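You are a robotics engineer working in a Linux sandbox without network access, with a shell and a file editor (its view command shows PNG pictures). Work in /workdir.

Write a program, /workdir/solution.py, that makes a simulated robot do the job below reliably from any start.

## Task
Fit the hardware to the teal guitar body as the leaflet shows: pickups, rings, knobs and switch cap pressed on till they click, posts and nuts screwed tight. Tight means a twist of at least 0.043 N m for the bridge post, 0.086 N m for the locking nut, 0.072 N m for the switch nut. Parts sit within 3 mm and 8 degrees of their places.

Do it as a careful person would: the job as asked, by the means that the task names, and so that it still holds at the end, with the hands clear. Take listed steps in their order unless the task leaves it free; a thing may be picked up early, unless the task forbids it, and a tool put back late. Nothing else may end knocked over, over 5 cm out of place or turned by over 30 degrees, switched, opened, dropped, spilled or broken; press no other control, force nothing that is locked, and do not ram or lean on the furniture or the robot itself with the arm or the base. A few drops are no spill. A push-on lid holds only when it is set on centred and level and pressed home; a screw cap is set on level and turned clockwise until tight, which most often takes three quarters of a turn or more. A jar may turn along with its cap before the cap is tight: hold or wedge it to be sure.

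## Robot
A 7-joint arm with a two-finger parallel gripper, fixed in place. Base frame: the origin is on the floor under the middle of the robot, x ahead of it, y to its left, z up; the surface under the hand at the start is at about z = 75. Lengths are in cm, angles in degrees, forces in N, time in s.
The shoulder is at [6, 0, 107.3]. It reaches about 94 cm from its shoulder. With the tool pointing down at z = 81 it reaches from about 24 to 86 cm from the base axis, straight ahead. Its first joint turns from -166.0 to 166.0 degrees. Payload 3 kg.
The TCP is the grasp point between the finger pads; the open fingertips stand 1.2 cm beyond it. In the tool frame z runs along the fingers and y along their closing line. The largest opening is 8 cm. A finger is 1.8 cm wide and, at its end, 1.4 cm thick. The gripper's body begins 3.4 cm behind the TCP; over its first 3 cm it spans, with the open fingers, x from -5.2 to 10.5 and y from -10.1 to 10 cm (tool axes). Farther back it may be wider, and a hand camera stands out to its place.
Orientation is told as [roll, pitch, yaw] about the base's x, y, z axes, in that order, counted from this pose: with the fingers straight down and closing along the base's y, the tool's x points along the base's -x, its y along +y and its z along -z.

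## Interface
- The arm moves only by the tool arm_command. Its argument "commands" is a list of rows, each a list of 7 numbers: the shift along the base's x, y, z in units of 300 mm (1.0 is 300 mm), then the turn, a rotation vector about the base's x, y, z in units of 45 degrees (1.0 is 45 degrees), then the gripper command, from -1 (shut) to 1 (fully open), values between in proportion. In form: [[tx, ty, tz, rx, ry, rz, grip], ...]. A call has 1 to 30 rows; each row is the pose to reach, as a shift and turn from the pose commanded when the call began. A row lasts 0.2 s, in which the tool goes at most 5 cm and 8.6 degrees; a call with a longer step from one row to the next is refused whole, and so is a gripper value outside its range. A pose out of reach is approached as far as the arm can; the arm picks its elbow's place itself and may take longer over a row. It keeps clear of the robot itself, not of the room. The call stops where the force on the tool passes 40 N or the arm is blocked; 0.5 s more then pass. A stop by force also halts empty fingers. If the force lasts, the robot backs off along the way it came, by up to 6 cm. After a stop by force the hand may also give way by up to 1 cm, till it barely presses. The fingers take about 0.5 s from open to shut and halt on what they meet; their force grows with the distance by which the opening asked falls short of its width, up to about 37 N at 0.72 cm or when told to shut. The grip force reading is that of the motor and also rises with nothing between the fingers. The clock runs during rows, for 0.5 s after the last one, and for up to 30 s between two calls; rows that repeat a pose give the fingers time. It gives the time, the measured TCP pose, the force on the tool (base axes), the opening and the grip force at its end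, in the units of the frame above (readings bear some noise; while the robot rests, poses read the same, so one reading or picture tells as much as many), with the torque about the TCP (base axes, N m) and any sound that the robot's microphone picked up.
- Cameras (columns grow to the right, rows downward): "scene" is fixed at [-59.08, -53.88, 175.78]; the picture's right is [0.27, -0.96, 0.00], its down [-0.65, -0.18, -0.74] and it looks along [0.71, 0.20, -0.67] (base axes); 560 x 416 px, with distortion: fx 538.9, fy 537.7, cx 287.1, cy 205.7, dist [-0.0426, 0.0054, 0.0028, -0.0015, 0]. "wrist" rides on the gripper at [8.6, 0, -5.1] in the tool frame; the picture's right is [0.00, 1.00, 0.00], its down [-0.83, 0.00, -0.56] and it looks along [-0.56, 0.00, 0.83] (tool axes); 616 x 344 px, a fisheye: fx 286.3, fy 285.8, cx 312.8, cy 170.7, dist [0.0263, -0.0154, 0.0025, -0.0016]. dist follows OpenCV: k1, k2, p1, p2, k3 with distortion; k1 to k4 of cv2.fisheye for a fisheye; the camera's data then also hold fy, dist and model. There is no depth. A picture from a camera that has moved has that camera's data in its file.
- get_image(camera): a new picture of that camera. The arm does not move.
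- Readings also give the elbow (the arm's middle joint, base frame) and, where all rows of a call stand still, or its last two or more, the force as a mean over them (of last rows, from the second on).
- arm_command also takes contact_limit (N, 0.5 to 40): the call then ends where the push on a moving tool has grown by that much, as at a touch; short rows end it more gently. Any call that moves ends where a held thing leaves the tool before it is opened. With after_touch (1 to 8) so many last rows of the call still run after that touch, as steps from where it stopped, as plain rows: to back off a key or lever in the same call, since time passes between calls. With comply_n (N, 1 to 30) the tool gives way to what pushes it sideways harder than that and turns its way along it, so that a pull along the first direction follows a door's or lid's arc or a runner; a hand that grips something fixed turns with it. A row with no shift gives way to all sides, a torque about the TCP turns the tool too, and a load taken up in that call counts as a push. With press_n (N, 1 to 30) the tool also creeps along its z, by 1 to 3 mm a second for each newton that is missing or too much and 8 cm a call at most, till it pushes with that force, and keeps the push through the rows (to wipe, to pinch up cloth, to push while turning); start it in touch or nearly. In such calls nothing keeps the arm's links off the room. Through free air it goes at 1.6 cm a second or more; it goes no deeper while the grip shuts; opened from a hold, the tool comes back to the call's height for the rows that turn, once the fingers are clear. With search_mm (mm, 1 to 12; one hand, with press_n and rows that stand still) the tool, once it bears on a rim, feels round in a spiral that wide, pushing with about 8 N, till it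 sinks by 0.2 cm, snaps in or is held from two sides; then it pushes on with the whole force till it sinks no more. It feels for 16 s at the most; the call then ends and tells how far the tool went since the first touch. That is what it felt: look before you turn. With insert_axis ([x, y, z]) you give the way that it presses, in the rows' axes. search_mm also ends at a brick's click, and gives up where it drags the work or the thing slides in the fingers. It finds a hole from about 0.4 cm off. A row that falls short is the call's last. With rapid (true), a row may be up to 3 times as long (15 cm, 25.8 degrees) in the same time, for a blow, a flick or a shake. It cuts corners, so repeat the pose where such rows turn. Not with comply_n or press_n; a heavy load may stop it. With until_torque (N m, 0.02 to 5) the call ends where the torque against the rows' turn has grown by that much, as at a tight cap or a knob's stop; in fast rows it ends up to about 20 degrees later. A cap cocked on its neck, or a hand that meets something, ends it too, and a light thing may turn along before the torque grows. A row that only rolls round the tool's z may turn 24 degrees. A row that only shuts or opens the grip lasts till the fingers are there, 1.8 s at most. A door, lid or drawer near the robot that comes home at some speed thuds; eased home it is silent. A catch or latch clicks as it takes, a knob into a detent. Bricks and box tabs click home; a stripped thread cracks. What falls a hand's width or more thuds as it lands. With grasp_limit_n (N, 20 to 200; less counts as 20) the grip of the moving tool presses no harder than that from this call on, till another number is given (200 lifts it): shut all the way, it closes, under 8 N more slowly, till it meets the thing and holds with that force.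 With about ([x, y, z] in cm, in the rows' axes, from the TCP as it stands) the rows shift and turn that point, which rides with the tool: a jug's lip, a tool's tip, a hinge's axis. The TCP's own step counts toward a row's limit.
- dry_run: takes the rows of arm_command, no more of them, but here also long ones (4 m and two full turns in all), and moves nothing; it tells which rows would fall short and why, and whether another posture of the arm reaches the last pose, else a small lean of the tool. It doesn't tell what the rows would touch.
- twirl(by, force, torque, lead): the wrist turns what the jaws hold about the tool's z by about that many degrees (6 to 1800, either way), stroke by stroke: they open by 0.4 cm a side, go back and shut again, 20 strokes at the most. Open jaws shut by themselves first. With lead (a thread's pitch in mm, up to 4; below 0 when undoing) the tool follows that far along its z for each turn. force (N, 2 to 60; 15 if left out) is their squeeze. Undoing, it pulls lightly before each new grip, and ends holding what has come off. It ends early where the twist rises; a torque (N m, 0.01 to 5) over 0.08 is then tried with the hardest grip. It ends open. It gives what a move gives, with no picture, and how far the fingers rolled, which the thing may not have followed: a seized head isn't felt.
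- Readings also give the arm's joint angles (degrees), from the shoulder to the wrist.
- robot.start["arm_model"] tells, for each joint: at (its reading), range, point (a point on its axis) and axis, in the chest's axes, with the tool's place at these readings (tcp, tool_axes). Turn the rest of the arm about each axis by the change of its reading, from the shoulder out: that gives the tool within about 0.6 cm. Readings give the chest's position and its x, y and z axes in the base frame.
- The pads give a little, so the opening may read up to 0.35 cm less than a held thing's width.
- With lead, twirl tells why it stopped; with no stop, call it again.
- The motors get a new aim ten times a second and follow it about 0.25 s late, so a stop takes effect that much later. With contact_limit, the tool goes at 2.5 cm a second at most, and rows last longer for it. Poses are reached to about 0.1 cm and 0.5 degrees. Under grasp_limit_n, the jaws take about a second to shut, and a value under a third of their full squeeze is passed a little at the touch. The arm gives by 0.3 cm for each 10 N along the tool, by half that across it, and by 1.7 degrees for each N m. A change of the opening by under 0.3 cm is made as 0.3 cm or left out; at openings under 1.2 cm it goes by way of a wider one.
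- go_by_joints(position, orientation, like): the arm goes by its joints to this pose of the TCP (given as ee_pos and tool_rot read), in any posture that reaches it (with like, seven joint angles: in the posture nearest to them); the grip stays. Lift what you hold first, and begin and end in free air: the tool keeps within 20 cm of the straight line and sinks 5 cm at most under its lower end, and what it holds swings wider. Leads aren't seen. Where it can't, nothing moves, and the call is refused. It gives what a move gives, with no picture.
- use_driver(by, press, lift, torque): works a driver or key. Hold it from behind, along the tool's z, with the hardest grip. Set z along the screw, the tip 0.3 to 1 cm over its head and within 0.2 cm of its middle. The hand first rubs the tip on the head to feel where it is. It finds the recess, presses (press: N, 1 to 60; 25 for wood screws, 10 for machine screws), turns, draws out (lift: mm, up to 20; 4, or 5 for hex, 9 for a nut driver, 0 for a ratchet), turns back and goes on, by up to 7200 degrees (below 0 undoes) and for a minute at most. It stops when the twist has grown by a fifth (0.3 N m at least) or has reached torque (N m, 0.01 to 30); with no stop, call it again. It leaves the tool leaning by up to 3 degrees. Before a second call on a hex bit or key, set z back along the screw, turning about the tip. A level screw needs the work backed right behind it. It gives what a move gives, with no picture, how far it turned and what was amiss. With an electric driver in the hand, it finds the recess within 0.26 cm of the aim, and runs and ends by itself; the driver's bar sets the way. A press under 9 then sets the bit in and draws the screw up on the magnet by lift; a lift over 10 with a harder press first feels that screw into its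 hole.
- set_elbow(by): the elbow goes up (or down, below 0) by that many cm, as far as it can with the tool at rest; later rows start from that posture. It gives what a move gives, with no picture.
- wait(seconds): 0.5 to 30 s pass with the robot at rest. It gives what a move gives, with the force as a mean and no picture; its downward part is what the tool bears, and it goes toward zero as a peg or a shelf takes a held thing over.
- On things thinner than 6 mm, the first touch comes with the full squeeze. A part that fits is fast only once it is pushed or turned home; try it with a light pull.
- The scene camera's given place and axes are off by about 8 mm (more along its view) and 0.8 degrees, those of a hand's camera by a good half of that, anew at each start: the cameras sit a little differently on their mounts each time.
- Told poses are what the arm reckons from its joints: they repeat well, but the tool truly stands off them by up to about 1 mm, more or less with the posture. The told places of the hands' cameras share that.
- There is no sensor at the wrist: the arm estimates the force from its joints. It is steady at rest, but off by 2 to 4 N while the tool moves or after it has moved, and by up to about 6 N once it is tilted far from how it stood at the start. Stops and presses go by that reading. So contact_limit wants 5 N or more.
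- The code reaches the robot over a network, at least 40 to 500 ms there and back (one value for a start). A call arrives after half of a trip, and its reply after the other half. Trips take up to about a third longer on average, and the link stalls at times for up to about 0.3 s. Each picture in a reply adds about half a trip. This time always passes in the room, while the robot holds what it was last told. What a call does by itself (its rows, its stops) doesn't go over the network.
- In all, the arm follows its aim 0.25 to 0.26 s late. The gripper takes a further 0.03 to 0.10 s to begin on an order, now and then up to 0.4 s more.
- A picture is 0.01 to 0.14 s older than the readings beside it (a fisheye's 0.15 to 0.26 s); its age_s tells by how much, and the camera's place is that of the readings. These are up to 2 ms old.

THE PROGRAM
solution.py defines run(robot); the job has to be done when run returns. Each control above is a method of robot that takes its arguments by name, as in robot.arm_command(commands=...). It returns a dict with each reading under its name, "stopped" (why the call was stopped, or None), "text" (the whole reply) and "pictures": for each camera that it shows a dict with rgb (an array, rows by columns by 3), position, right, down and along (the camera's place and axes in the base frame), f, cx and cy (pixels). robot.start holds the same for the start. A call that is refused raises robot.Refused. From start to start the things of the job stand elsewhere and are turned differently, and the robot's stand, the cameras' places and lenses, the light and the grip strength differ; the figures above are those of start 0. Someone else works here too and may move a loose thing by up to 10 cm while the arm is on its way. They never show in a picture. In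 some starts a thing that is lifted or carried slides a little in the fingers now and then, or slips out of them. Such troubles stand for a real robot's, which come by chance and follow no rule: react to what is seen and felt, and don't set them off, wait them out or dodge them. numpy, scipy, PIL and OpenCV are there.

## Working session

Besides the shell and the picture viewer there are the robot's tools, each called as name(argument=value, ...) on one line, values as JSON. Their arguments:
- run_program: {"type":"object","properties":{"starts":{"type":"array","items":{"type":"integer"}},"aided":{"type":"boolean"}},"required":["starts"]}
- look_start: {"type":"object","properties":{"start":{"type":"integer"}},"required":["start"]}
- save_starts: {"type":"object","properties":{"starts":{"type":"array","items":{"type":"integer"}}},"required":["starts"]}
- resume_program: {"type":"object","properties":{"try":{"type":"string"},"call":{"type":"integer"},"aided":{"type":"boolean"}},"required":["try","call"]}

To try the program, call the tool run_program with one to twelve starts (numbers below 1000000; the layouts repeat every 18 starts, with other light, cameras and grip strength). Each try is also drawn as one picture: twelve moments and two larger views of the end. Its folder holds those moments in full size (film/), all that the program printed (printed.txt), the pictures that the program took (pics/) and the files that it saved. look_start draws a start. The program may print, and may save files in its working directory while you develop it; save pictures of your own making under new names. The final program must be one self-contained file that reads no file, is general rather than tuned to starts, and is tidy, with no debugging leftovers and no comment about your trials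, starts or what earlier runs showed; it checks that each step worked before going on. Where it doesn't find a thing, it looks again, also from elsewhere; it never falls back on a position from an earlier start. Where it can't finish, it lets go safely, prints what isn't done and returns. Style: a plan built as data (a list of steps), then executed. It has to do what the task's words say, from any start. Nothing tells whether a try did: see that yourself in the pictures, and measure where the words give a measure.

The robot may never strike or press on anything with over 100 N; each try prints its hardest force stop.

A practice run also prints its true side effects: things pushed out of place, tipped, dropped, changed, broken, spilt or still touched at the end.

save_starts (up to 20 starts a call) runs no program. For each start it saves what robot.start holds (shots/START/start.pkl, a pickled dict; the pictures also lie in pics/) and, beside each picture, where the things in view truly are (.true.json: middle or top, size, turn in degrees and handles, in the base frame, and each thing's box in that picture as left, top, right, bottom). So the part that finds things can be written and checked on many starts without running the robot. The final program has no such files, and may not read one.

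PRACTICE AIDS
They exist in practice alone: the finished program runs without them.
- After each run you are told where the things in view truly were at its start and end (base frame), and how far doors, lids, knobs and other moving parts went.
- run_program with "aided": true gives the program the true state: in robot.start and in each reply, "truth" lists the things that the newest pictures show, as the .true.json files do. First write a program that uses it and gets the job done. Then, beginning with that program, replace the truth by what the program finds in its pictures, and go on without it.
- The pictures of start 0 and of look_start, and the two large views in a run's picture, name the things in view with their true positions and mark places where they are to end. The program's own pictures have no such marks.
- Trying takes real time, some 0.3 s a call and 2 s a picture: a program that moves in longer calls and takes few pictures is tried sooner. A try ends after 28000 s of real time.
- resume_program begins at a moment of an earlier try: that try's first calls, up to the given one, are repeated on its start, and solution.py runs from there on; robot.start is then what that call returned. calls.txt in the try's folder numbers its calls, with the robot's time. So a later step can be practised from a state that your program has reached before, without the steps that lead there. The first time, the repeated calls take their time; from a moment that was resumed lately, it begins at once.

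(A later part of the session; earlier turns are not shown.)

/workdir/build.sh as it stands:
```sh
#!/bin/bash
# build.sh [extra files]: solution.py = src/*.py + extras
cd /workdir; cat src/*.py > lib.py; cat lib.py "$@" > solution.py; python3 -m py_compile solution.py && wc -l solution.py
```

run_program(starts=[1018,1012], aided=true)

```text
start 1018: the program ran to its end; ended at 2283 s after 880 calls; force stops 2, the hardest at 40 N; side effects: none; picture: runs/031_start1018/film.png
truly, at the start (base frame, cm): teal guitar body middle [47.6, 12.5, 78.2], turned -90.0 degrees; tailpiece middle [47.7, -11.2, 75.5], turned 92.0 degrees; bridge middle [40.3, -29.7, 76.7], turned 151.0 degrees; switch plate middle [45.9, 52.0, 77.2], turned -100.0 degrees; bridge post middle [63.5, -13.2, 76.0], turned -46.0 degrees; bridge post middle [33.4, -16.1, 76.0], turned 130.0 degrees; locking nut middle [56.0, -15.9, 76.7], turned 10.0 degrees; locking nut middle [38.8, -15.2, 76.7], turned -106.0 degrees; chrome pickup middle [39.6, 54.8, 76.8], turned -10.0 degrees; black pickup middle [63.5, 53.4, 77.0], turned 108.0 degrees; pickup ring middle [62.4, 41.3, 76.5], turned -100.0 degrees; pickup ring middle [52.6, 54.4, 76.5], turned -170.0 degrees; switch nut middle [48.6, 39.1, 76.5], turned -1.0 degrees; switch cap middle [39.5, 43.8, 76.7], turned 119.0 degrees; control knob middle [40.7, -22.4, 76.8], turned -5.0 degrees; control knob middle [58.4, -30.2, 76.3], turned -108.0 degrees
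truly, at the end (base frame, cm): teal guitar body middle [47.1, 12.8, 78.2], turned -91.0 degrees; tailpiece middle [47.0, 3.0, 80.1], turned 89.0 degrees; bridge middle [47.1, 7.8, 80.9], turned -91.0 degrees; switch plate middle [55.7, 26.6, 79.3], turned -154.0 degrees; bridge post middle [43.3, 7.9, 80.3], turned -46.0 degrees; bridge post middle [50.7, 7.8, 80.3], turned 164.0 degrees; locking nut middle [42.9, 3.1, 81.3], turned -2.0 degrees; locking nut middle [51.1, 3.0, 81.3], turned -112.0 degrees; chrome pickup middle [47.3, 22.4, 79.3], turned -91.0 degrees; black pickup middle [47.1, 12.6, 79.3], turned -91.0 degrees; pickup ring middle [47.1, 12.6, 79.6], turned -91.0 degrees; pickup ring middle [47.3, 22.4, 79.6], turned 89.0 degrees; switch nut middle [55.7, 26.5, 79.7], turned -47.0 degrees; switch cap middle [55.7, 26.5, 81.5], turned 104.0 degrees; control knob middle [37.2, 6.8, 80.1], turned 9.0 degrees; control knob middle [36.5, 1.6, 80.1], turned -15.0 degrees
16 fitted, 1 troubles; END cpu 129 real 2628

start 1012: the program ran to its end; ended at 2652 s after 1036 calls; force stops 1, the hardest at 40 N; side effects: none; picture: runs/031_start1012/film.png
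truly, at the start (base frame, cm): teal guitar body middle [52.6, 7.5, 78.2], turned -90.0 degrees; tailpiece middle [50.5, -35.1, 76.6], turned 4.0 degrees; bridge middle [53.9, -18.9, 76.8], turned -120.0 degrees; switch plate middle [44.0, 45.9, 77.2], turned -96.0 degrees; bridge post middle [38.7, -22.4, 76.0], turned -2.0 degrees; bridge post middle [39.0, -29.2, 76.0], turned 58.0 degrees; locking nut middle [45.8, -32.9, 76.7], turned 87.0 degrees; locking nut middle [70.7, -22.4, 75.6], turned 51.0 degrees; chrome pickup middle [61.2, 33.9, 77.2], turned 25.0 degrees; black pickup middle [57.7, 47.0, 77.2], turned -147.0 degrees; pickup ring middle [51.2, 36.4, 76.5], turned -96.0 degrees; pickup ring middle [45.5, 46.6, 76.5], turned 102.0 degrees; switch nut middle [36.2, 46.0, 75.4], turned 88.0 degrees; switch cap middle [41.1, 32.9, 75.5], turned -88.0 degrees; control knob middle [61.9, -22.8, 76.8], turned 11.0 degrees; control knob middle [57.1, -35.5, 76.2], turned 4.0 degrees
truly, at the end (base frame, cm): teal guitar body middle [52.1, 8.0, 78.2], turned -90.0 degrees; tailpiece middle [52.1, -1.7, 80.1], turned 90.0 degrees; bridge middle [52.2, 3.1, 80.9], turned -90.0 degrees; switch plate middle [60.6, 21.8, 79.3], turned -146.0 degrees; bridge post middle [55.9, 3.0, 80.3], turned 27.0 degrees; bridge post middle [48.5, 3.1, 80.3], turned 102.0 degrees; locking nut middle [56.2, -1.8, 81.3], turned 96.0 degrees; locking nut middle [48.0, -1.7, 81.3], turned 132.0 degrees; chrome pickup middle [52.2, 17.7, 79.3], turned -91.0 degrees; black pickup middle [52.2, 7.9, 79.3], turned 90.0 degrees; pickup ring middle [52.2, 17.7, 79.6], turned -90.0 degrees; pickup ring middle [52.2, 7.9, 79.6], turned 90.0 degrees; switch nut middle [60.7, 21.8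, 79.7], turned 77.0 degrees; switch cap middle [60.7, 21.8, 81.5], turned 135.0 degrees; control knob middle [42.4, 1.9, 80.1], turned -12.0 degrees; control knob middle [41.7, -3.3, 80.1], turned -105.0 degrees
16 fitted, 3 troubles; END cpu 261 real 2986
```

```bash
cd /workdir; ./build.sh; ls runs/030_start1018/pics | sed -n '1,6p;440,470p'; awk '$2>1850 && $2<2250' runs/030_start1018/calls.txt | cut -c1-100 | paste - - - - | cut -c1-200; cat runs/030_start1012/printed.txt
```

```text
2093 solution.py
000_scene.json
000_scene.png
000_wrist.json
000_wrist.png
002_wrist.json
002_wrist.png
257_wrist.png
259_wrist.json
259_wrist.png
261_wrist.json
261_wrist.png
271_wrist.json
271_wrist.png
289_wrist.json
289_wrist.png
291_wrist.json
291_wrist.png
294_wrist.json
294_wrist.png
304_wrist.json
304_wrist.png
337_wrist.json
337_wrist.png
339_wrist.json
339_wrist.png
341_wrist.json
341_wrist.png
351_wrist.json
351_wrist.png
382_wrist.json
382_wrist.png
384_wrist.json
384_wrist.png
387_wrist.json
387_wrist.png
389_wrist.json
389_wrist.png
658 1858.1 s twirl	659 1891.7 s twirl	660 1892.7 s arm_command	661 1893.9 s arm_command
662 1895.1 s arm_command	663 1898.5 s arm_command	664 1900.3 s arm_command	665 1901.9 s arm_command
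666 1905.2 s go_by_joints	667 1906.6 s arm_command	668 1906.7 s get_image	669 1910.3 s go_by_joints
670 1910.4 s get_image	671 1914.1 s go_by_joints	672 1914.2 s get_image	673 1919.4 s go_by_joints
674 1919.5 s get_image	675 1924.4 s go_by_joints	676 1924.5 s get_image	677 1927.3 s arm_command
678 1929.5 s go_by_joints	679 1932.6 s go_by_joints	680 1933.6 s arm_command	681 1936.4 s arm_command
682 1938.0 s arm_command	683 1939.6 s arm_command	684 1940.4 s arm_command	685 1941.6 s arm_command
686 1943.8 s arm_command	687 1945.1 s arm_command	688 1947.4 s go_by_joints	689 1949.4 s go_by_joints
690 1950.8 s arm_command	691 1955.6 s arm_command	692 1957.2 s arm_command	693 1958.3 s arm_command
694 1959.4 s arm_command	695 1960.8 s arm_command	696 1962.9 s go_by_joints	697 1965.4 s go_by_joints
698 1966.8 s arm_command	699 1966.9 s get_image	700 1970.5 s go_by_joints	701 1970.6 s get_image
702 1974.3 s go_by_joints	703 1974.4 s get_image	704 1976.1 s arm_command	705 1980.4 s go_by_joints
706 1981.4 s arm_command	707 1984.4 s arm_command	708 1985.4 s arm_command	709 1986.6 s arm_command
710 1988.8 s arm_command	711 1990.0 s arm_command	712 1991.5 s go_by_joints	713 1991.6 s get_image
714 1993.7 s go_by_joints	715 1994.5 s arm_command	716 1997.5 s arm_command	717 2001.4 s arm_command
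718 2003.0 s arm_command	719 2006.5 s arm_command	720 2007.7 s arm_command	721 2009.3 s arm_command
722 2011.9 s go_by_joints	723 2013.3 s arm_command	724 2013.4 s get_image	725 2017.0 s go_by_joints
726 2017.1 s get_image	727 2020.8 s go_by_joints	728 2020.9 s get_image	729 2022.8 s arm_command
730 2027.0 s go_by_joints	731 2027.9 s arm_command	732 2030.9 s arm_command	733 2032.1 s arm_command
734 2034.3 s arm_command	735 2035.4 s arm_command	736 2037.8 s go_by_joints	737 2037.9 s get_image
738 2040.0 s go_by_joints	739 2040.8 s arm_command	740 2043.7 s arm_command	741 2044.8 s arm_command
742 2046.2 s arm_command	743 2049.8 s arm_command	744 2050.9 s arm_command	745 2052.1 s arm_command
746 2054.0 s arm_command	747 2055.0 s arm_command	748 2056.6 s arm_command	749 2057.7 s arm_command
750 2062.7 s go_by_joints	751 2063.7 s arm_command	752 2064.9 s arm_command	753 2065.0 s get_image
754 2068.6 s go_by_joints	755 2068.7 s get_image	756 2072.4 s go_by_joints	757 2072.5 s get_image
758 2075.0 s go_by_joints	759 2075.1 s get_image	760 2079.2 s go_by_joints	761 2079.3 s get_image
762 2081.8 s go_by_joints	763 2081.9 s get_image	764 2085.2 s arm_command	765 2087.5 s go_by_joints
766 2088.5 s arm_command	767 2092.3 s arm_command	768 2093.3 s arm_command	769 2094.3 s arm_command
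770 2095.3 s arm_command	771 2096.5 s arm_command	772 2098.7 s arm_command	773 2099.9 s arm_command
774 2101.7 s go_by_joints	775 2102.9 s go_by_joints	776 2104.3 s arm_command	777 2109.2 s arm_command
778 2110.8 s arm_command	779 2112.0 s arm_command	780 2113.2 s arm_command	781 2114.7 s arm_command
782 2117.6 s go_by_joints	783 2118.8 s arm_command	784 2118.9 s get_image	785 2122.5 s go_by_joints
786 2122.6 s get_image	787 2126.3 s go_by_joints	788 2126.4 s get_image	789 2128.4 s arm_command
790 2132.8 s go_by_joints	791 2133.8 s arm_command	792 2136.8 s arm_command	793 2138.0 s arm_command
794 2140.2 s arm_command	795 2141.4 s arm_command	796 2143.6 s go_by_joints	797 2144.6 s arm_command
798 2145.6 s arm_command	799 2146.8 s arm_command	800 2148.6 s arm_command	801 2149.8 s go_by_joints
802 2151.2 s arm_command	803 2151.3 s get_image	804 2153.3 s go_by_joints	805 2153.4 s get_image
806 2155.4 s go_by_joints	807 2155.5 s get_image	808 2158.2 s go_by_joints	809 2158.3 s get_image
810 2160.2 s go_by_joints	811 2160.3 s get_image	812 2163.0 s go_by_joints	813 2163.1 s get_image
814 2168.5 s go_by_joints	815 2168.6 s get_image	816 2172.2 s go_by_joints	817 2172.3 s get_image
818 2176.1 s go_by_joints	819 2176.2 s get_image	820 2178.8 s go_by_joints	821 2178.8 s get_image
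822 2182.9 s go_by_joints	823 2183.0 s get_image	824 2188.8 s go_by_joints	825 2188.9 s get_image
826 2198.2 s arm_command	827 2200.0 s go_by_joints	828 2201.2 s arm_command	829 2204.0 s arm_command
830 2205.0 s arm_command	831 2206.0 s arm_command	832 2206.9 s arm_command	833 2208.2 s arm_command
834 2210.3 s arm_command	835 2211.6 s arm_command	836 2216.1 s go_by_joints	837 2217.3 s arm_command
838 2221.8 s arm_command	839 2223.4 s arm_command	840 2224.4 s arm_command	841 2225.6 s arm_command
842 2226.8 s arm_command	843 2229.7 s go_by_joints	844 2230.9 s arm_command	845 2231.0 s get_image
846 2234.6 s go_by_joints	847 2234.7 s get_image	848 2238.4 s go_by_joints	849 2238.5 s get_image
850 2241.0 s go_by_joints	851 2241.1 s get_image	852 2245.1 s go_by_joints	853 2245.2 s get_image
854 2247.8 s go_by_joints	855 2247.9 s get_image		
fitted: bridge post
fitted: bridge post
fitted: tailpiece
  trouble: the locking nut was not between the fingers as expected
fitted: locking nut
  trouble: the locking nut was not between the fingers as expected
  trouble: the locking nut was not between the fingers as expected
  trouble: the locking nut was not between the fingers as expected
  trouble: the locking nut was not between the fingers as expected
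  trouble: the locking nut was not between the fingers as expected
  trouble: the locking nut was not between the fingers as expected
  trouble: the locking nut was not between the fingers as expected
fitted: locking nut
fitted: bridge
fitted: chrome pickup
fitted: black pickup
fitted: pickup ring
fitted: pickup ring
fitted: switch plate
fitted: switch nut
fitted: switch cap
fitted: knob
fitted: knob
fitted: knob
```

```bash
cd /workdir; cat src/75_eye.py src/30_arm.py
```

```text
# ---------------------------------------------------------------- looking

CALIBRATION_SIGHTS = [(16, 30, 10), (17, 0, 10), (22, 30, 90), (17, 0, 180), (16, 30, 180)]
SURVEY_SIGHTS = [(-7, -11, 0), (6, -11, -45), (8, 0, -90), (6, 11, 0), (-7, 11, 45), (-4, 0, 0)]
RACK_ABOUT = 34
BARE_SPOT = (5.9, 6.8)


class Eye:
    """Looks with the hand's camera and keeps the scene up to date."""

    def __init__(self, robot, arm):
        self.robot, self.arm = robot, arm
        wrist = View(robot.start["pictures"]["wrist"])
        self.lens, self.mount_error = wrist.moved(arm.tool.inverse @ wrist.frame), Frame()
        self.scene = Scene(self.spot_body())

    def picture(self, load=None):
        view = View(self.robot.get_image(camera="wrist")["pictures"]["wrist"])
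        view.usable = unblocked(view, self.arm.tool, self.arm.width, load)
        return view.corrected(self.mount_error)

    def room_picture(self):
        return View(self.robot.get_image(camera="scene")["pictures"]["scene"])

    def look(self, sights, load=None):
        """Pictures for each (target, distance, zenith, azimuth) that the camera can get near to."""
        views, relief = [], self.scene.relief()
        for target, distance, zenith, azimuth in sights:
            for farther, aside in itertools.product((0, 4), (0, 30, -30, 60, -60)):
                pose = viewpoint(self.arm, self.lens, relief, load, target, distance + farther, zenith, azimuth + aside)
                if pose is not None:
                    travel(self.arm, pose, relief, load)
                    if load is None and self.arm.opening < WIDE_OPEN:
                        self.arm.jaws(WIDE_OPEN)
                    views.append(self.picture(load))
                    break
        return views

    def spot_body(self):
        """The body's frame from afar. Where it does not show, the hand goes aside, high up, and both cameras look again."""
        views = [View(data) for data in self.robot.start["pictures"].values()]
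        for bearing in (45, -45, 0):
            body, share = find_body(views)
            if share > 0.35:
                return body
            self.arm.swing_to(*self.arm.posture(np.r_[turn(Z, bearing) @ (48, 0, TABLE_ABOUT + 45), 0, 0, bearing]))
            views += [self.picture(), self.room_picture()]
        body, share = find_body(views)
        if share < 0.25:
            raise Trouble("the body is nowhere to be seen")
        return body

    def view_whole_body(self, load=None):
        body = self.scene.body
        views = self.look([(body.p, 32, 15, body.yaw + 90)], load)
        found, share = find_body(views + [self.room_picture()] * (not views), body)
        if share < 0.5:
            found = find_body(views + [self.room_picture()])[0]
        self.scene.move_body(level_frame(*found.p[:2], body.p[2], found.yaw))
        return views

    def feel_top(self):
        """The height of the body's top, by a touch with the fingertips."""
        arm, body = self.arm, self.scene.body
        arm.jaws(0)
        travel(arm, np.r_[body((*BARE_SPOT, TIP + 1.5)), 0, attitude_at(arm, body, BARE_SPOT)], self.scene.relief())
        if not arm.touch(2.5):
            raise Trouble("the body's top was not felt")
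        return arm.tool(finger_points(0))[:, 2].min()

    def set_up(self):
        """Finds the body, checks the camera against it, and finds the racks, the leaflet and the parts."""
        scene = self.scene
        wide = self.view_whole_body()
        scene.guess_bench()
        close = self.look([(scene.body(BETWEEN_CAVITIES), distance, zenith, scene.body.yaw + azimuth)
                           for distance, zenith, azimuth in CALIBRATION_SIGHTS])
        scene.body, error, count = fit_rims(close, scene.body, scene.blocks(), ALL_UNKNOWNS)
        if count < 180:
            raise Trouble("the body's cavities did not show plainly")
        close, wide = self.correct_mount(error, close, wide)
        scene.body = level_frame(*scene.body.p[:2], self.feel_top(), scene.body.yaw)
        surveys = {side: self.survey(scene.body((side * RACK_ABOUT, 0, 0))) for side in (NECK, TAIL)}
        wide += self.look([(scene.body((2, -22, 5)), 26, 50, scene.body.yaw + 90)])
        telling = [view for view in wide + surveys[NECK] + surveys[TAIL]
                   if fit_rims([view], scene.body, scene.blocks())[2] > 50]
        scene.body, error, _ = fit_rims(close + telling, scene.body, scene.blocks(), PLACE_AND_MOUNT)
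        wide, surveys[NECK], surveys[TAIL] = self.correct_mount(error, wide, surveys[NECK], surveys[TAIL])
        scene.tint = wood_tint(surveys[NECK] + surveys[TAIL])
        scene.edge = find_table_edge(wide + surveys[NECK] + surveys[TAIL], scene.body)[0]
        scene.sheet, scene.sheet_size = find_leaflet(wide + surveys[NECK] + surveys[TAIL], scene.body)[0], LEAFLET
        scene.racks = {side: find_rack(views, scene.body, side)[0] for side, views in surveys.items()}
        for side, views in surveys.items():
            missing = [part for part in scene.parts if part.side == side and not part.frame]
            self.take_stock(views, scene.racks[side].p, missing)

    def correct_mount(self, error, *batches):
        self.mount_error = self.mount_error @ error
        return [[view.corrected(error) for view in views] for views in batches]

    def survey(self, centre):
        body = self.scene.body
        x, y, _ = body.local(centre)
        side = 1 if x > 0 else -1
        return self.look([(body((x + side * along, np.clip(y + across, -12, 17), 1 - BODY_THICKNESS)), 23, 18,
                           body.yaw + 90 + side * aside) for along, across, aside in SURVEY_SIGHTS])

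    def take_stock(self, views, centre, missing, on_body=False, decoys=()):
        """Checks the loose parts that are known round a place, and looks there for those that are gone or missing."""
        scene = self.scene
        centre = np.r_[centre[:2], scene.table + (BODY_THICKNESS if on_body else RACK_HEIGHT) + 0.3]
        known = [part for part in scene.others() if not part.seat and np.linalg.norm(part.frame.p - centre) < 17]
        evidence = Evidence(views, scene, centre, 24, 0.1, *known)
        for decoy in decoys:
            evidence.forget(decoy)
        spots = disc_of_spots(centre, 22, 0.5)
        spots = spots[scene.on_table(spots, 0) & (evidence.relief.height(spots) < scene.table + 7) &
                      (on_body | ~scene.on_body(spots))]

        def accept(part, frame, merit, quality):
            """A find goes to the part, or to a like-sized one that is sought and fits there better."""
            if merit < 2.5 or quality < 0.22:
                return False
            rivals = {other.shape: other for other in sought if abs(other.shape.radius - part.shape.radius) < 0.7}
            del rivals[part.shape]
            finds = [(other, *evidence.search(shape, frame.p + NEARBY, 1)[:2]) for shape, other in rivals.items()]
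            owner, frame, _ = max([(part, frame, merit)] + finds, key=lambda find: find[2])
            part.frame, owner.frame = None, frame
            evidence.forget(owner)
            sought.remove(owner)
            return True

        sought = list(missing)
        for part in known:
            sought.append(part)
            accept(part, *evidence.search(part.shape, part.frame.p + NEARBY, 1))
        for part in sorted(sought, key=scene.parts.index):
            while part in sought and accept(part, *evidence.scan(part.shape, spots)):
                pass

    def sightings(self, part, decoys):
        """Puts a part at one place after another where it may be: as known, near there, on the racks, on the body."""
        scene = self.scene
        if part.frame:
            yield
        places = [(scene.racks[part.side].p, False), (scene.body.p, True), (scene.racks[-part.side].p, False)]
        if part.last_seen is not None:
            places.insert(0, (part.last_seen, scene.on_body(part.last_seen)))
        for centre, on_body in places:
            views = self.survey(centre)
            for _ in range(2):
                self.take_stock(views, centre, [part], on_body, decoys)
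                if not part.frame:
                    break
                yield

    def look_closely(self, part):
        """A loose part's frame and how well it fits there. It takes more pictures unless the part plainly stands ready."""
        shape, frame, views = part.shape, part.frame, []
        for closer_look in (False, True):
            centre, bearing = frame.p, heading(frame.p - self.arm.shoulder)
            if not closer_look:
                sides = [(30, bearing + azimuth) for azimuth in (90, 210, 330)]
            elif abs(frame.up[2]) < 0.5:
                sides = [(50, heading(frame.up) + azimuth) for azimuth in (0, 180)]
            else:
                sides = [(40, bearing + azimuth) for azimuth in (270, 150, 30)]
            views += self.look([(centre, 15 if shape.radius < 3 else 17, *side) for side in sides])
            evidence = Evidence(views, self.scene, centre, shape.radius + 4, 0.05, part)
            frame, merit, quality = evidence.search(shape, centre + NEARBY)
            if quality < 0.55:
                found = evidence.scan(shape, disc_of_spots(centre, 3.3, 0.3))
                frame, merit, quality = found if found[1] > merit else (frame, merit, quality)
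            plain = quality > 0.55 and shape.upright(frame) and len(views) > 2 and not self.scene.on_body(frame.p)
            if plain or quality < 0.2:
                break
        return frame, quality

    def locate(self, part):
        """Finds out just how a loose part lies. A doubtful sighting counts only if there is no better one anywhere."""
        shape, doubtful = part.shape, {}
        for _ in self.sightings(part, doubtful):
            if self.scene.on_body(part.frame.p):
                self.track_body(self.scene.body.yaw - 90)
            frame, quality = self.look_closely(part)
            if quality > 0.5:
                break
            doubtful[Part(shape, part.side, frame)] = quality
            part.lose(part.frame.p)
        else:
            if max(doubtful.values(), default=0) < 0.35:
                raise Trouble(f"the {shape.name} is nowhere to be seen")
            frame = max(doubtful, key=doubtful.get).frame
        if part.laid_along is not None and shape is not POST and abs(frame.up[2]) < 0.3 and frame.up @ part.laid_along < -0.7:
            frame = frame @ Frame(R=turn(Y, 180))
        rested = come_to_rest(shape, frame, self.scene.ground())
        part.frame = rested if angle_between(rested.up, frame.up) < 1 and abs(rested.p[2] - frame.p[2]) < 0.25 else frame

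    def track_body(self, yaw, load=None):
        """Finds the body anew from over its cavities, with the hand turned as it will be at work."""
        scene = self.scene
        for _ in range(3):
            pose = np.r_[scene.body(BETWEEN_CAVITIES) + turn(Z, yaw) @ (3.5, 0, 9), 0, 0, yaw]
            if self.arm.posture(pose):
                travel(self.arm, pose, scene.relief(), load)
                views = [self.picture(load)]
            else:
                views = self.look([(scene.body(BETWEEN_CAVITIES), 18, 20, yaw + 180)], load)
            body, _, count = fit_rims(views, scene.body, scene.blocks())
            if count > 35:
                return scene.move_body(body)
            self.view_whole_body(load)
        raise Trouble("the body's cavities did not show plainly")


# ---------------------------------------------------------------- the arm

TIP, PAD = 1.2, 0.9
WIDE_OPEN = 8.0
MISHAPS = ("left the tool", "blocked", "hold nothing", "shut on nothing")
BUMP = "passed its limit"


def finger_points(opening):
    """Points on the outside of the fingers, in the tool's frame."""
    points = [grid(np.linspace(-PAD, PAD, 5), opening / 2 + np.linspace(0, 1.4, 5), [TIP])]
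    for z in (0.8, 0.4, -0.1, -0.7, -1.4, -2.2):
        points.append(grid((-PAD, 0, PAD), opening / 2 + np.linspace(0, max(1.4, 0.82 - 0.83 * z), 3), [z]))
    points = np.vstack(points)
    return np.vstack([points, points * [1, -1, 1]])


PALM_POINTS = np.vstack([
    grid([-2.2, 0, 2.2], np.linspace(-10.1, 10.1, 13), [-3.5]),
    grid([-3.0, 3.0], np.linspace(-10.1, 10.1, 9), [-6.5, -10]),
    grid([-5.2], [-2.5, 0, 2.5], [-4.4, -8]),
    grid([5, 7, 8.7, 10.4], [-2.2, 0, 2.2], [-4.3]),
    grid([11.5], [-2.2, 0, 2.2], [-6.5]),
    [[6 * np.cos(a), 6 * np.sin(a), z] for a in np.arange(8) * np.pi / 4 for z in (-12, -17, -24)]])


def line(start, end, step=4.0, angle_step=7.5):
    """The rows from one pose to another."""
    change = end - start
    count = max(1, int(np.ceil(max(np.linalg.norm(change[:3]) / step, np.abs(change[3:]).sum() / angle_step))))
    return [start + change * (i + 1) / count for i in range(count)]


class Arm:
    def __init__(self, robot):
        self.robot = robot
        start = robot.start
        self.model = {key: np.array(value, float) for key, value in start["arm_model"].items()}
        self.chest = Frame(start["chest position"], np.array(start["chest axes"]).T)
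        self.shoulder = self.chest(self.model["point"][0])
        self.opening = WIDE_OPEN
        self.clicked = False
        self.note(start)

    def note(self, reply, feeling=False):
        self.reply = reply
        self.pose = np.r_[reply["ee_pos"], reply["tool_rot"]]
        self.joints = np.array(reply["joint angles"], float)
        self.pose[5] = self.unwound(self.pose, self.joints)
        self.width = reply["grip_width"]
        self.stopped = reply["stopped"]
        sounds = [text for text in reply["text"].splitlines() if text.startswith("heard:")]
        self.clicked |= any("click" in sound or "snap" in sound for sound in sounds)
        if self.stopped and any(words in self.stopped for words in MISHAPS + (BUMP,) * (not feeling)):
            raise Trouble(self.stopped)

    @property
    def tool(self):
        return tool_frame(self.pose)

    def forward(self, joints):
        """The tool's frame and each joint's point and axis at these joint angles."""
        moved, points, axes = self.chest, [], []
        for point, axis, change in zip(self.model["point"], self.model["axis"], joints - self.model["at"]):
            points.append(moved(point))
            axes.append(moved.R @ axis)
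            R = cv2.Rodrigues(axis * np.radians(change))[0]
            moved = moved @ Frame(point - R @ point, R)
        return moved @ Frame(self.model["tcp"], self.model["tool_axes"].T), np.array(points), np.array(axes)

    def posture(self, pose, spare=12):
        """The pose with a yaw that the arm can take, and the joint angles there; None out of reach.

        The elbow is up, and swung to the left the more the nearer the hand is, where the arm would else lock.
        The last joint stays clear of its limits by spare.
        """
        goal = tool_frame(pose)
        away = (goal(-20.7 * Z) - self.shoulder) * [1, 1, 0]
        left = np.cross(Z, unit(away))
        swing = np.interp(np.linalg.norm(away), (22, 27, 33, 68), (26, 22, 14, 0))
        low, high = self.model["range"].T + [[4, 4, 4, 36, 20, 6, spare], [-4, -4, -4, -0.5, -20, -6, -spare]]
        joints = np.array([heading(away), 25, 0, 130, 0, 30, heading(away) - pose[5]])
        joints += min(swing, 18) * np.array([6, 0, -5, 0, 4, 0, -3])
        for _ in range(25):
            tool, points, axes = self.forward(joints)
            error = np.r_[goal.p - tool.p, 30 * cv2.Rodrigues(goal.R @ tool.R.T)[0].ravel(),
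                          swing - (points[3] - self.shoulder) @ left]
            if np.linalg.norm(error) < 0.2:
                middle = (low[6] + high[6]) / 2
                joints[6] = middle + wrap(joints[6] - middle)
                if (joints < low).any() or (joints > high).any():
                    return None
                return np.r_[pose[:5], self.unwound(pose, joints)], joints
            elbow = np.cross(axes, points[3] - points) @ left * (np.arange(7) < 3)
            jacobian = np.c_[np.cross(axes, tool.p - points), 30 * axes, elbow].T
            step = np.degrees(jacobian.T @ np.linalg.solve(jacobian @ jacobian.T + np.eye(7), error))
            joints += step * min(1, 30 / np.abs(step).max())
        return None

    def unwound(self, pose, joints):
        """The pose's yaw within the one turn that the last joint can make."""
        near = heading(pose[:3] - self.shoulder) - joints[6]
        return near + wrap(pose[5] - near)

    def command(self, rows, **options):
        grip = self.opening / 4 - 1
        try:
            reply = self.robot.arm_command(commands=[[*map(float, row), grip] for row in rows], **options)
        except self.robot.Refused as refusal:
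            raise Trouble(f"a move was refused: {refusal}") from refusal
        self.note(reply, feeling="contact_limit" in options or "press_n" in options)

    def follow(self, path, **options):
        """Runs through the poses, one a row. Tells whether it got through without a stop."""
        path = list(path)
        while path:
            path = line(self.pose, path[0], 4.8, 8.4) + path[1:]
            start, rows = self.tool, []
            while path and len(rows) < 30:
                frame = tool_frame(path[0])
                spin = Rotation.from_matrix(frame.R @ start.R.T).as_rotvec(degrees=True)
                if np.linalg.norm(spin) > 170:
                    break
                rows.append(np.r_[(frame.p - start.p) / 30, spin / 45])
                last = path.pop(0)
            self.command(rows, **options)
            if self.stopped or np.abs(self.pose - last).max() > 4:
                return False
        return True

    def move(self, pose, step=4.0, **options):
        return self.follow(line(self.pose, pose, step), **options)

    def swing_to(self, pose, joints, halvings=3):
        """Goes by the joints; a way that is refused, in halves. Tells whether it got there."""
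        try:
            self.note(self.robot.go_by_joints(position=pose[:3].tolist(), like=joints.tolist(),
                                              orientation=wrap(pose[3:]).tolist()))
        except self.robot.Refused:
            halfway = (self.joints + joints) / 2
            return halvings > 0 and (self.swing_to(tool_pose(self.forward(halfway)[0]), halfway, halvings - 1) and
                                     self.swing_to(pose, joints, halvings - 1))
        return not self.stopped

    def settle(self, pose):
        """Takes out what is left of the error in reaching a pose."""
        for _ in range(3):
            error = np.abs(pose - self.pose)
            if error[:2].max() < 0.04 and error[2] < 0.07 and error[3:].max() < 0.4:
                break
            self.follow(line(self.pose, pose) + [pose])

    def shift(self, shift, step=1.0, **options):
        return self.move(shifted(self.pose, shift), step, **options)

    def touch(self, depth):
        """Goes down by this much at most, till two touches agree. Tells whether it stands on something."""
        goal, last = shifted(self.pose, -depth * Z), np.inf
        for step in (0.08, 0.05, 0.05, 0.05, 0.05):
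            if self.move(goal, step, contact_limit=5):
                return False
            if abs(last - self.pose[2]) < 0.06:
                break
            last = self.pose[2]
        return True

    def rest(self, rows=2, **options):
        self.command([np.zeros(6)] * rows, **options)

    def twirl(self, **options):
        """Tells whether it ended tight. Else an elbow that has crept up meanwhile is put back."""
        elbow = self.reply["elbow"][2]
        self.note(self.robot.twirl(**options))
        self.opening = self.width
        if self.stopped and "twist" in self.stopped:
            return True
        if self.reply["elbow"][2] > elbow + 0.7:
            self.note(self.robot.set_elbow(by=elbow - self.reply["elbow"][2]))
        return False

    def jaws(self, opening, **options):
        self.opening = float(np.clip(opening, 0, WIDE_OPEN))
        self.rest(**options)
        return self.width
```

```bash
cd /workdir; awk '$2>2250 && $2<2460' runs/030_start1018/calls.txt | cut -c1-100 | paste - - - - - | cut -c1-200
cat > /tmp/mont.py <<'E'
import sys,glob,cv2,numpy as np
d,a,b,cols,scale,out=sys.argv[1],int(sys.argv[2]),int(sys.argv[3]),int(sys.argv[4]),float(sys.argv[5]),sys.argv[6]
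ims=[]
for p in sorted(glob.glob(f'/workdir/runs/{d}/pics/*wrist.png'),key=lambda p:int(p.split('/')[-1].split('_')[0])):
    n=int(p.split('/')[-1].split('_')[0])
    if a<=n<=b:
        im=cv2.resize(cv2.imread(p)[:,100:520],None,fx=scale,fy=scale,interpolation=cv2.INTER_AREA); cv2.putText(im,str(n),(5,18),0,0.6,(0,255,255),2); ims.append(im)
ims+=[ims[0]*0]*(-len(ims)%cols); cv2.imwrite('/workdir/pics/'+out,np.vstack([np.hstack(ims[i:i+cols]) for i in range(0,len(ims),cols)]))
E
python3 /tmp/mont.py 030_start1018 750 900 6 0.6 m1018.png
```

```text
856 2254.4 s arm_command	857 2260.3 s go_by_joints	858 2261.3 s arm_command	859 2264.5 s arm_command	860 2265.5 s arm_command
861 2267.2 s arm_command	862 2268.8 s arm_command	863 2269.6 s arm_command	864 2270.8 s arm_command	865 2273.0 s arm_command
866 2274.4 s arm_command	867 2278.0 s go_by_joints	868 2279.8 s go_by_joints	869 2281.4 s arm_command	870 2285.8 s arm_command
871 2287.4 s arm_command	872 2288.6 s arm_command	873 2289.6 s arm_command	874 2291.0 s arm_command	875 2292.9 s go_by_joints
876 2294.6 s go_by_joints	877 2295.8 s arm_command	878 2295.9 s get_image	879 2299.5 s go_by_joints	880 2299.6 s get_image
881 2303.3 s go_by_joints	882 2303.4 s get_image	883 2305.5 s go_by_joints	884 2305.6 s get_image	885 2311.6 s go_by_joints
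886 2311.7 s get_image	887 2314.9 s arm_command	888 2318.0 s go_by_joints	889 2319.9 s go_by_joints	890 2324.1 s arm_command
891 2325.1 s arm_command	892 2326.1 s arm_command	893 2327.1 s arm_command	894 2329.1 s arm_command	895 2330.7 s arm_command
896 2331.5 s arm_command	897 2332.7 s arm_command	898 2334.9 s arm_command	899 2336.1 s arm_command	900 2338.0 s go_by_joints
901 2339.0 s arm_command	902 2340.0 s arm_command	903 2341.2 s arm_command	904 2343.0 s arm_command	905 2345.2 s go_by_joints
906 2346.6 s arm_command	907 2346.7 s get_image	908 2348.7 s go_by_joints	909 2348.7 s get_image	910 2351.0 s go_by_joints
911 2351.1 s get_image	912 2353.8 s go_by_joints	913 2353.9 s get_image	914 2355.8 s go_by_joints	915 2355.9 s get_image
916 2358.2 s go_by_joints	917 2358.2 s get_image	918 2365.2 s go_by_joints	919 2365.3 s get_image	920 2367.3 s go_by_joints
921 2367.4 s get_image	922 2369.6 s go_by_joints	923 2369.7 s get_image	924 2372.4 s go_by_joints	925 2372.5 s get_image
926 2374.3 s go_by_joints	927 2374.4 s get_image	928 2376.6 s go_by_joints	929 2376.7 s get_image	930 2383.9 s go_by_joints
931 2384.0 s get_image	932 2386.1 s go_by_joints	933 2386.2 s get_image	934 2389.1 s go_by_joints	935 2389.2 s get_image
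936 2391.8 s go_by_joints	937 2391.9 s get_image	938 2394.1 s go_by_joints	939 2394.2 s get_image	940 2396.3 s go_by_joints
941 2396.4 s get_image	942 2404.1 s go_by_joints	943 2404.2 s get_image	944 2406.2 s go_by_joints	945 2406.3 s get_image
946 2407.5 s go_by_joints	947 2407.6 s get_image	948 2409.5 s go_by_joints	949 2409.6 s get_image	950 2411.7 s go_by_joints
951 2411.8 s get_image	952 2413.6 s go_by_joints	953 2413.7 s get_image	954 2419.9 s arm_command	955 2421.7 s arm_command
956 2424.5 s go_by_joints	957 2424.6 s get_image	958 2426.6 s go_by_joints	959 2426.7 s get_image	960 2429.7 s go_by_joints
961 2429.8 s get_image	962 2432.5 s go_by_joints	963 2432.6 s get_image	964 2434.5 s go_by_joints	965 2434.6 s get_image
966 2436.9 s go_by_joints	967 2437.0 s get_image	968 2444.2 s go_by_joints	969 2444.3 s get_image	970 2446.3 s go_by_joints
971 2446.4 s get_image	972 2448.7 s go_by_joints	973 2448.8 s get_image	974 2451.4 s go_by_joints	975 2451.5 s get_image
976 2453.4 s go_by_joints	977 2453.5 s get_image	978 2455.7 s go_by_joints	979 2455.8 s get_image	
```

View /workdir/pics/m1018.png

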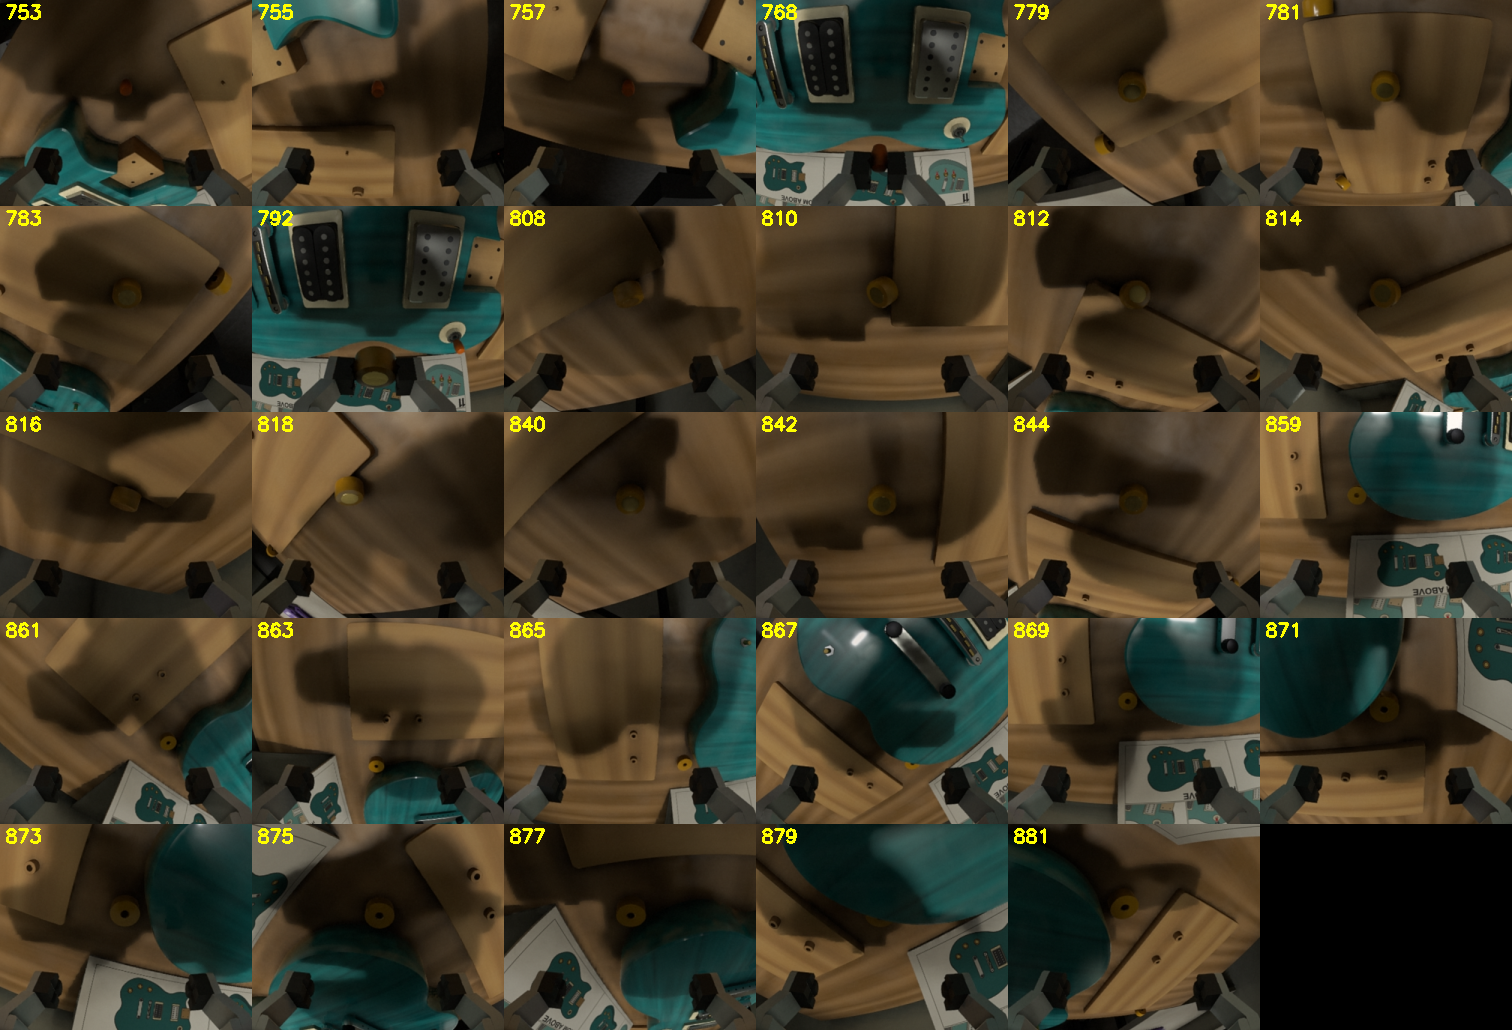

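```bash
cd /workdir; python3 /tmp/mont.py 030_start1018 895 1010 7 0.5 m1018.png
```

```text
(no output)
```

View /workdir/pics/m1018.png

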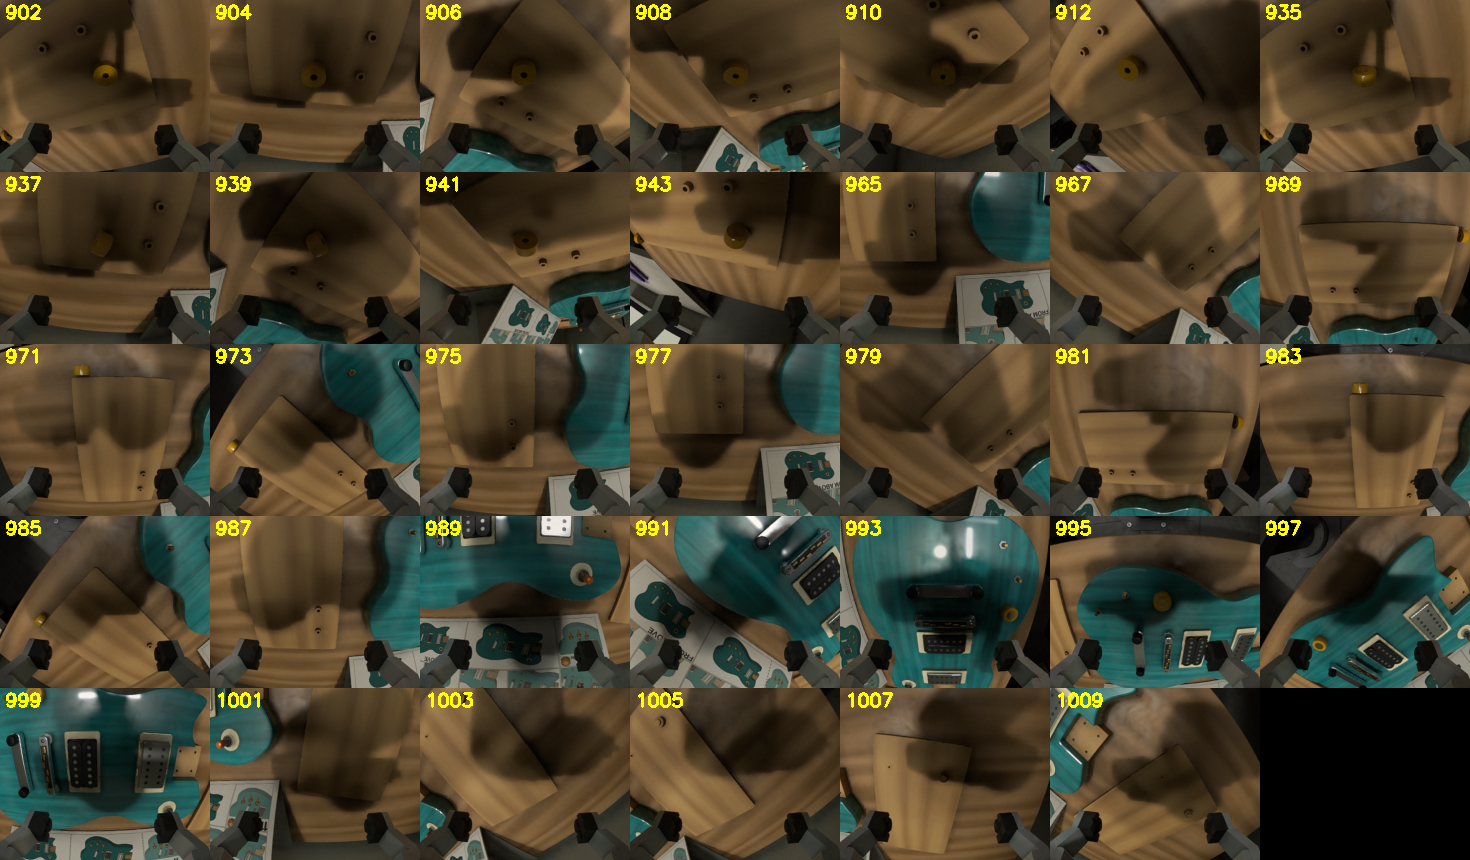

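```bash
cd /workdir; cat src/35_relief.py | sed -n 40,119p; grep -n twirl runs/030_start1012/calls.txt | head -30 | paste - - - - -; python3 /tmp/mont.py 030_start1012 150 420 10 0.36 m1012.png
```

```text
    def gap(self, points, margin=0.0):
        """How far a set of points stays above everything."""
        return (points[..., 2] - self.height(points, margin)).min(-1)


def outside_of_hand(arm, load):
    return np.vstack([PALM_POINTS, finger_points(arm.width)[::3]] + ([] if load is None else [load[::3]]))


def route(arm, goal, relief, load, extra_height):
    """A clear way to above a pose, as low as may be: the pose to rise to, then the postures to swing through."""
    hand = outside_of_hand(arm, load)

    def clear(start, end):
        for t in np.linspace(0, 1, 3 + int(np.abs(end - start).max() / 5)):
            points = arm.forward(start + (end - start) * t)[0](hand)
            if min(relief.gap(points, 1.4) - 1.0, points[:, 2].min() - relief.floor - 4.5) < extra_height:
                return False
        return True

    def toward(joints, pose):
        tool, points, axes = arm.forward(joints)
        jacobian = np.c_[np.cross(axes, tool.p - points), 30 * axes].T
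        wanted = np.r_[pose[:3] - tool.p, 30 * cv2.Rodrigues(arm.tool.R @ tool.R.T)[0].ravel()]
        return joints + np.degrees(jacobian.T @ np.linalg.solve(jacobian @ jacobian.T + 4 * np.eye(6), wanted))

    risen = arm.joints
    for height in np.arange(min(arm.pose[2], goal[2]), relief.floor + 40):
        first, last = (np.r_[pose[:2], max(pose[2], height), pose[3:]] for pose in (arm.pose, goal))
        risen, halfway = toward(risen, first), (first + last) / 2
        halfway[:3] = arm.shoulder + unit((halfway[:3] - arm.shoulder) * [1, 1, 0]) * 48
        halfway[2] = max(first[2], last[2])
        for poses in ([last], [halfway, last]):
            stops = [arm.posture(pose, 2) for pose in poses]
            if all(stops):
                joints = [risen] + [stop[1] for stop in stops]
                if all(clear(a, b) for a, b in zip(joints, joints[1:])):
                    return first, stops
    raise Trouble("there is no clear way for the hand")


def travel(arm, goal, relief, load=None):
    """Takes the hand to a pose, over everything. load holds the points of what it carries."""
    for extra_height in (0, 2, 5):
        first, stops = route(arm, goal, relief, load, extra_height)
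        if first[2] > arm.pose[2] + 0.1:
            arm.move(first, 1.5)
        elif first[2] > arm.pose[2] - 0.1:
            arm.stopped = None
        if not arm.stopped and all(arm.swing_to(*stop) for stop in stops):
            goal = np.r_[goal[:5], stops[-1][0][5]]
            if goal[2] > arm.pose[2] - 0.3 or arm.move(goal, 1.5):
                return goal
        if arm.stopped:
            break
    raise Trouble(f"the hand did not get there: {arm.stopped}")


def viewpoint(arm, lens, relief, load, target, distance, zenith, azimuth):
    """A pose from which the hand's camera sees the target from that side, or None.

    lens is a view whose frame is the camera's mount on the tool.
    """
    place = target + distance * turn(Z, azimuth) @ turn(Y, zenith) @ Z
    if relief.gap(np.linspace(target, place, 40)[2:]) < 0 and relief.height(target) < target[2]:
        return None
    angles = grid((0, -20, 20), (-20, -10, 0, 10, 20, 30), azimuth + 180 + np.arange(-90, 91, 22.5))
    axes = Rotation.from_euler("xyz", angles, degrees=True).as_matrix() @ FINGERS_DOWN
    tcps = place - axes @ lens.frame.p
    pixels = lens.project(np.einsum("nij,ni->nj", axes, target - tcps)) / lens.centre
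    off = np.linalg.norm((pixels - [1, 0.8]) / [0.4, 0.45], axis=1)
    cost = off + np.abs(angles[:, :2]) @ [0.03, 0.02] + np.abs(wrap(angles[:, 2] - arm.pose[5])) / 150
    hand = outside_of_hand(arm, load)
    for i in np.argsort(cost):
        points = Frame(tcps[i], axes[i])(hand)
        if off[i] < 1 and relief.gap(points, 1.4) > 1.1 and points[:, 2].min() > relief.floor + 4.6:
            found = arm.posture(np.r_[tcps[i], angles[i]])
            if found and found[1][3] < 169:
                return found[0]
    return None
75:75 166.5 s twirl	76:76 193.3 s twirl	77:77 220.7 s twirl	78:78 247.6 s twirl	79:79 258.5 s twirl
121:121 349.2 s twirl	123:123 377.3 s twirl	126:126 406.4 s twirl	128:128 434.3 s twirl	129:129 445.2 s twirl
258:258 701.2 s twirl	259:259 727.8 s twirl	260:260 754.7 s twirl	261:261 781.6 s twirl	262:262 808.6 s twirl
263:263 835.5 s twirl	265:265 859.2 s twirl	560:560 1430.9 s twirl	562:562 1458.7 s twirl	564:564 1486.5 s twirl
565:565 1513.5 s twirl	566:566 1540.2 s twirl	567:567 1566.9 s twirl	568:568 1578.2 s twirl	796:796 1990.4 s twirl
797:797 2017.6 s twirl	798:798 2044.4 s twirl	799:799 2071.6 s twirl	800:800 2098.8 s twirl	802:802 2126.6 s twirl
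```

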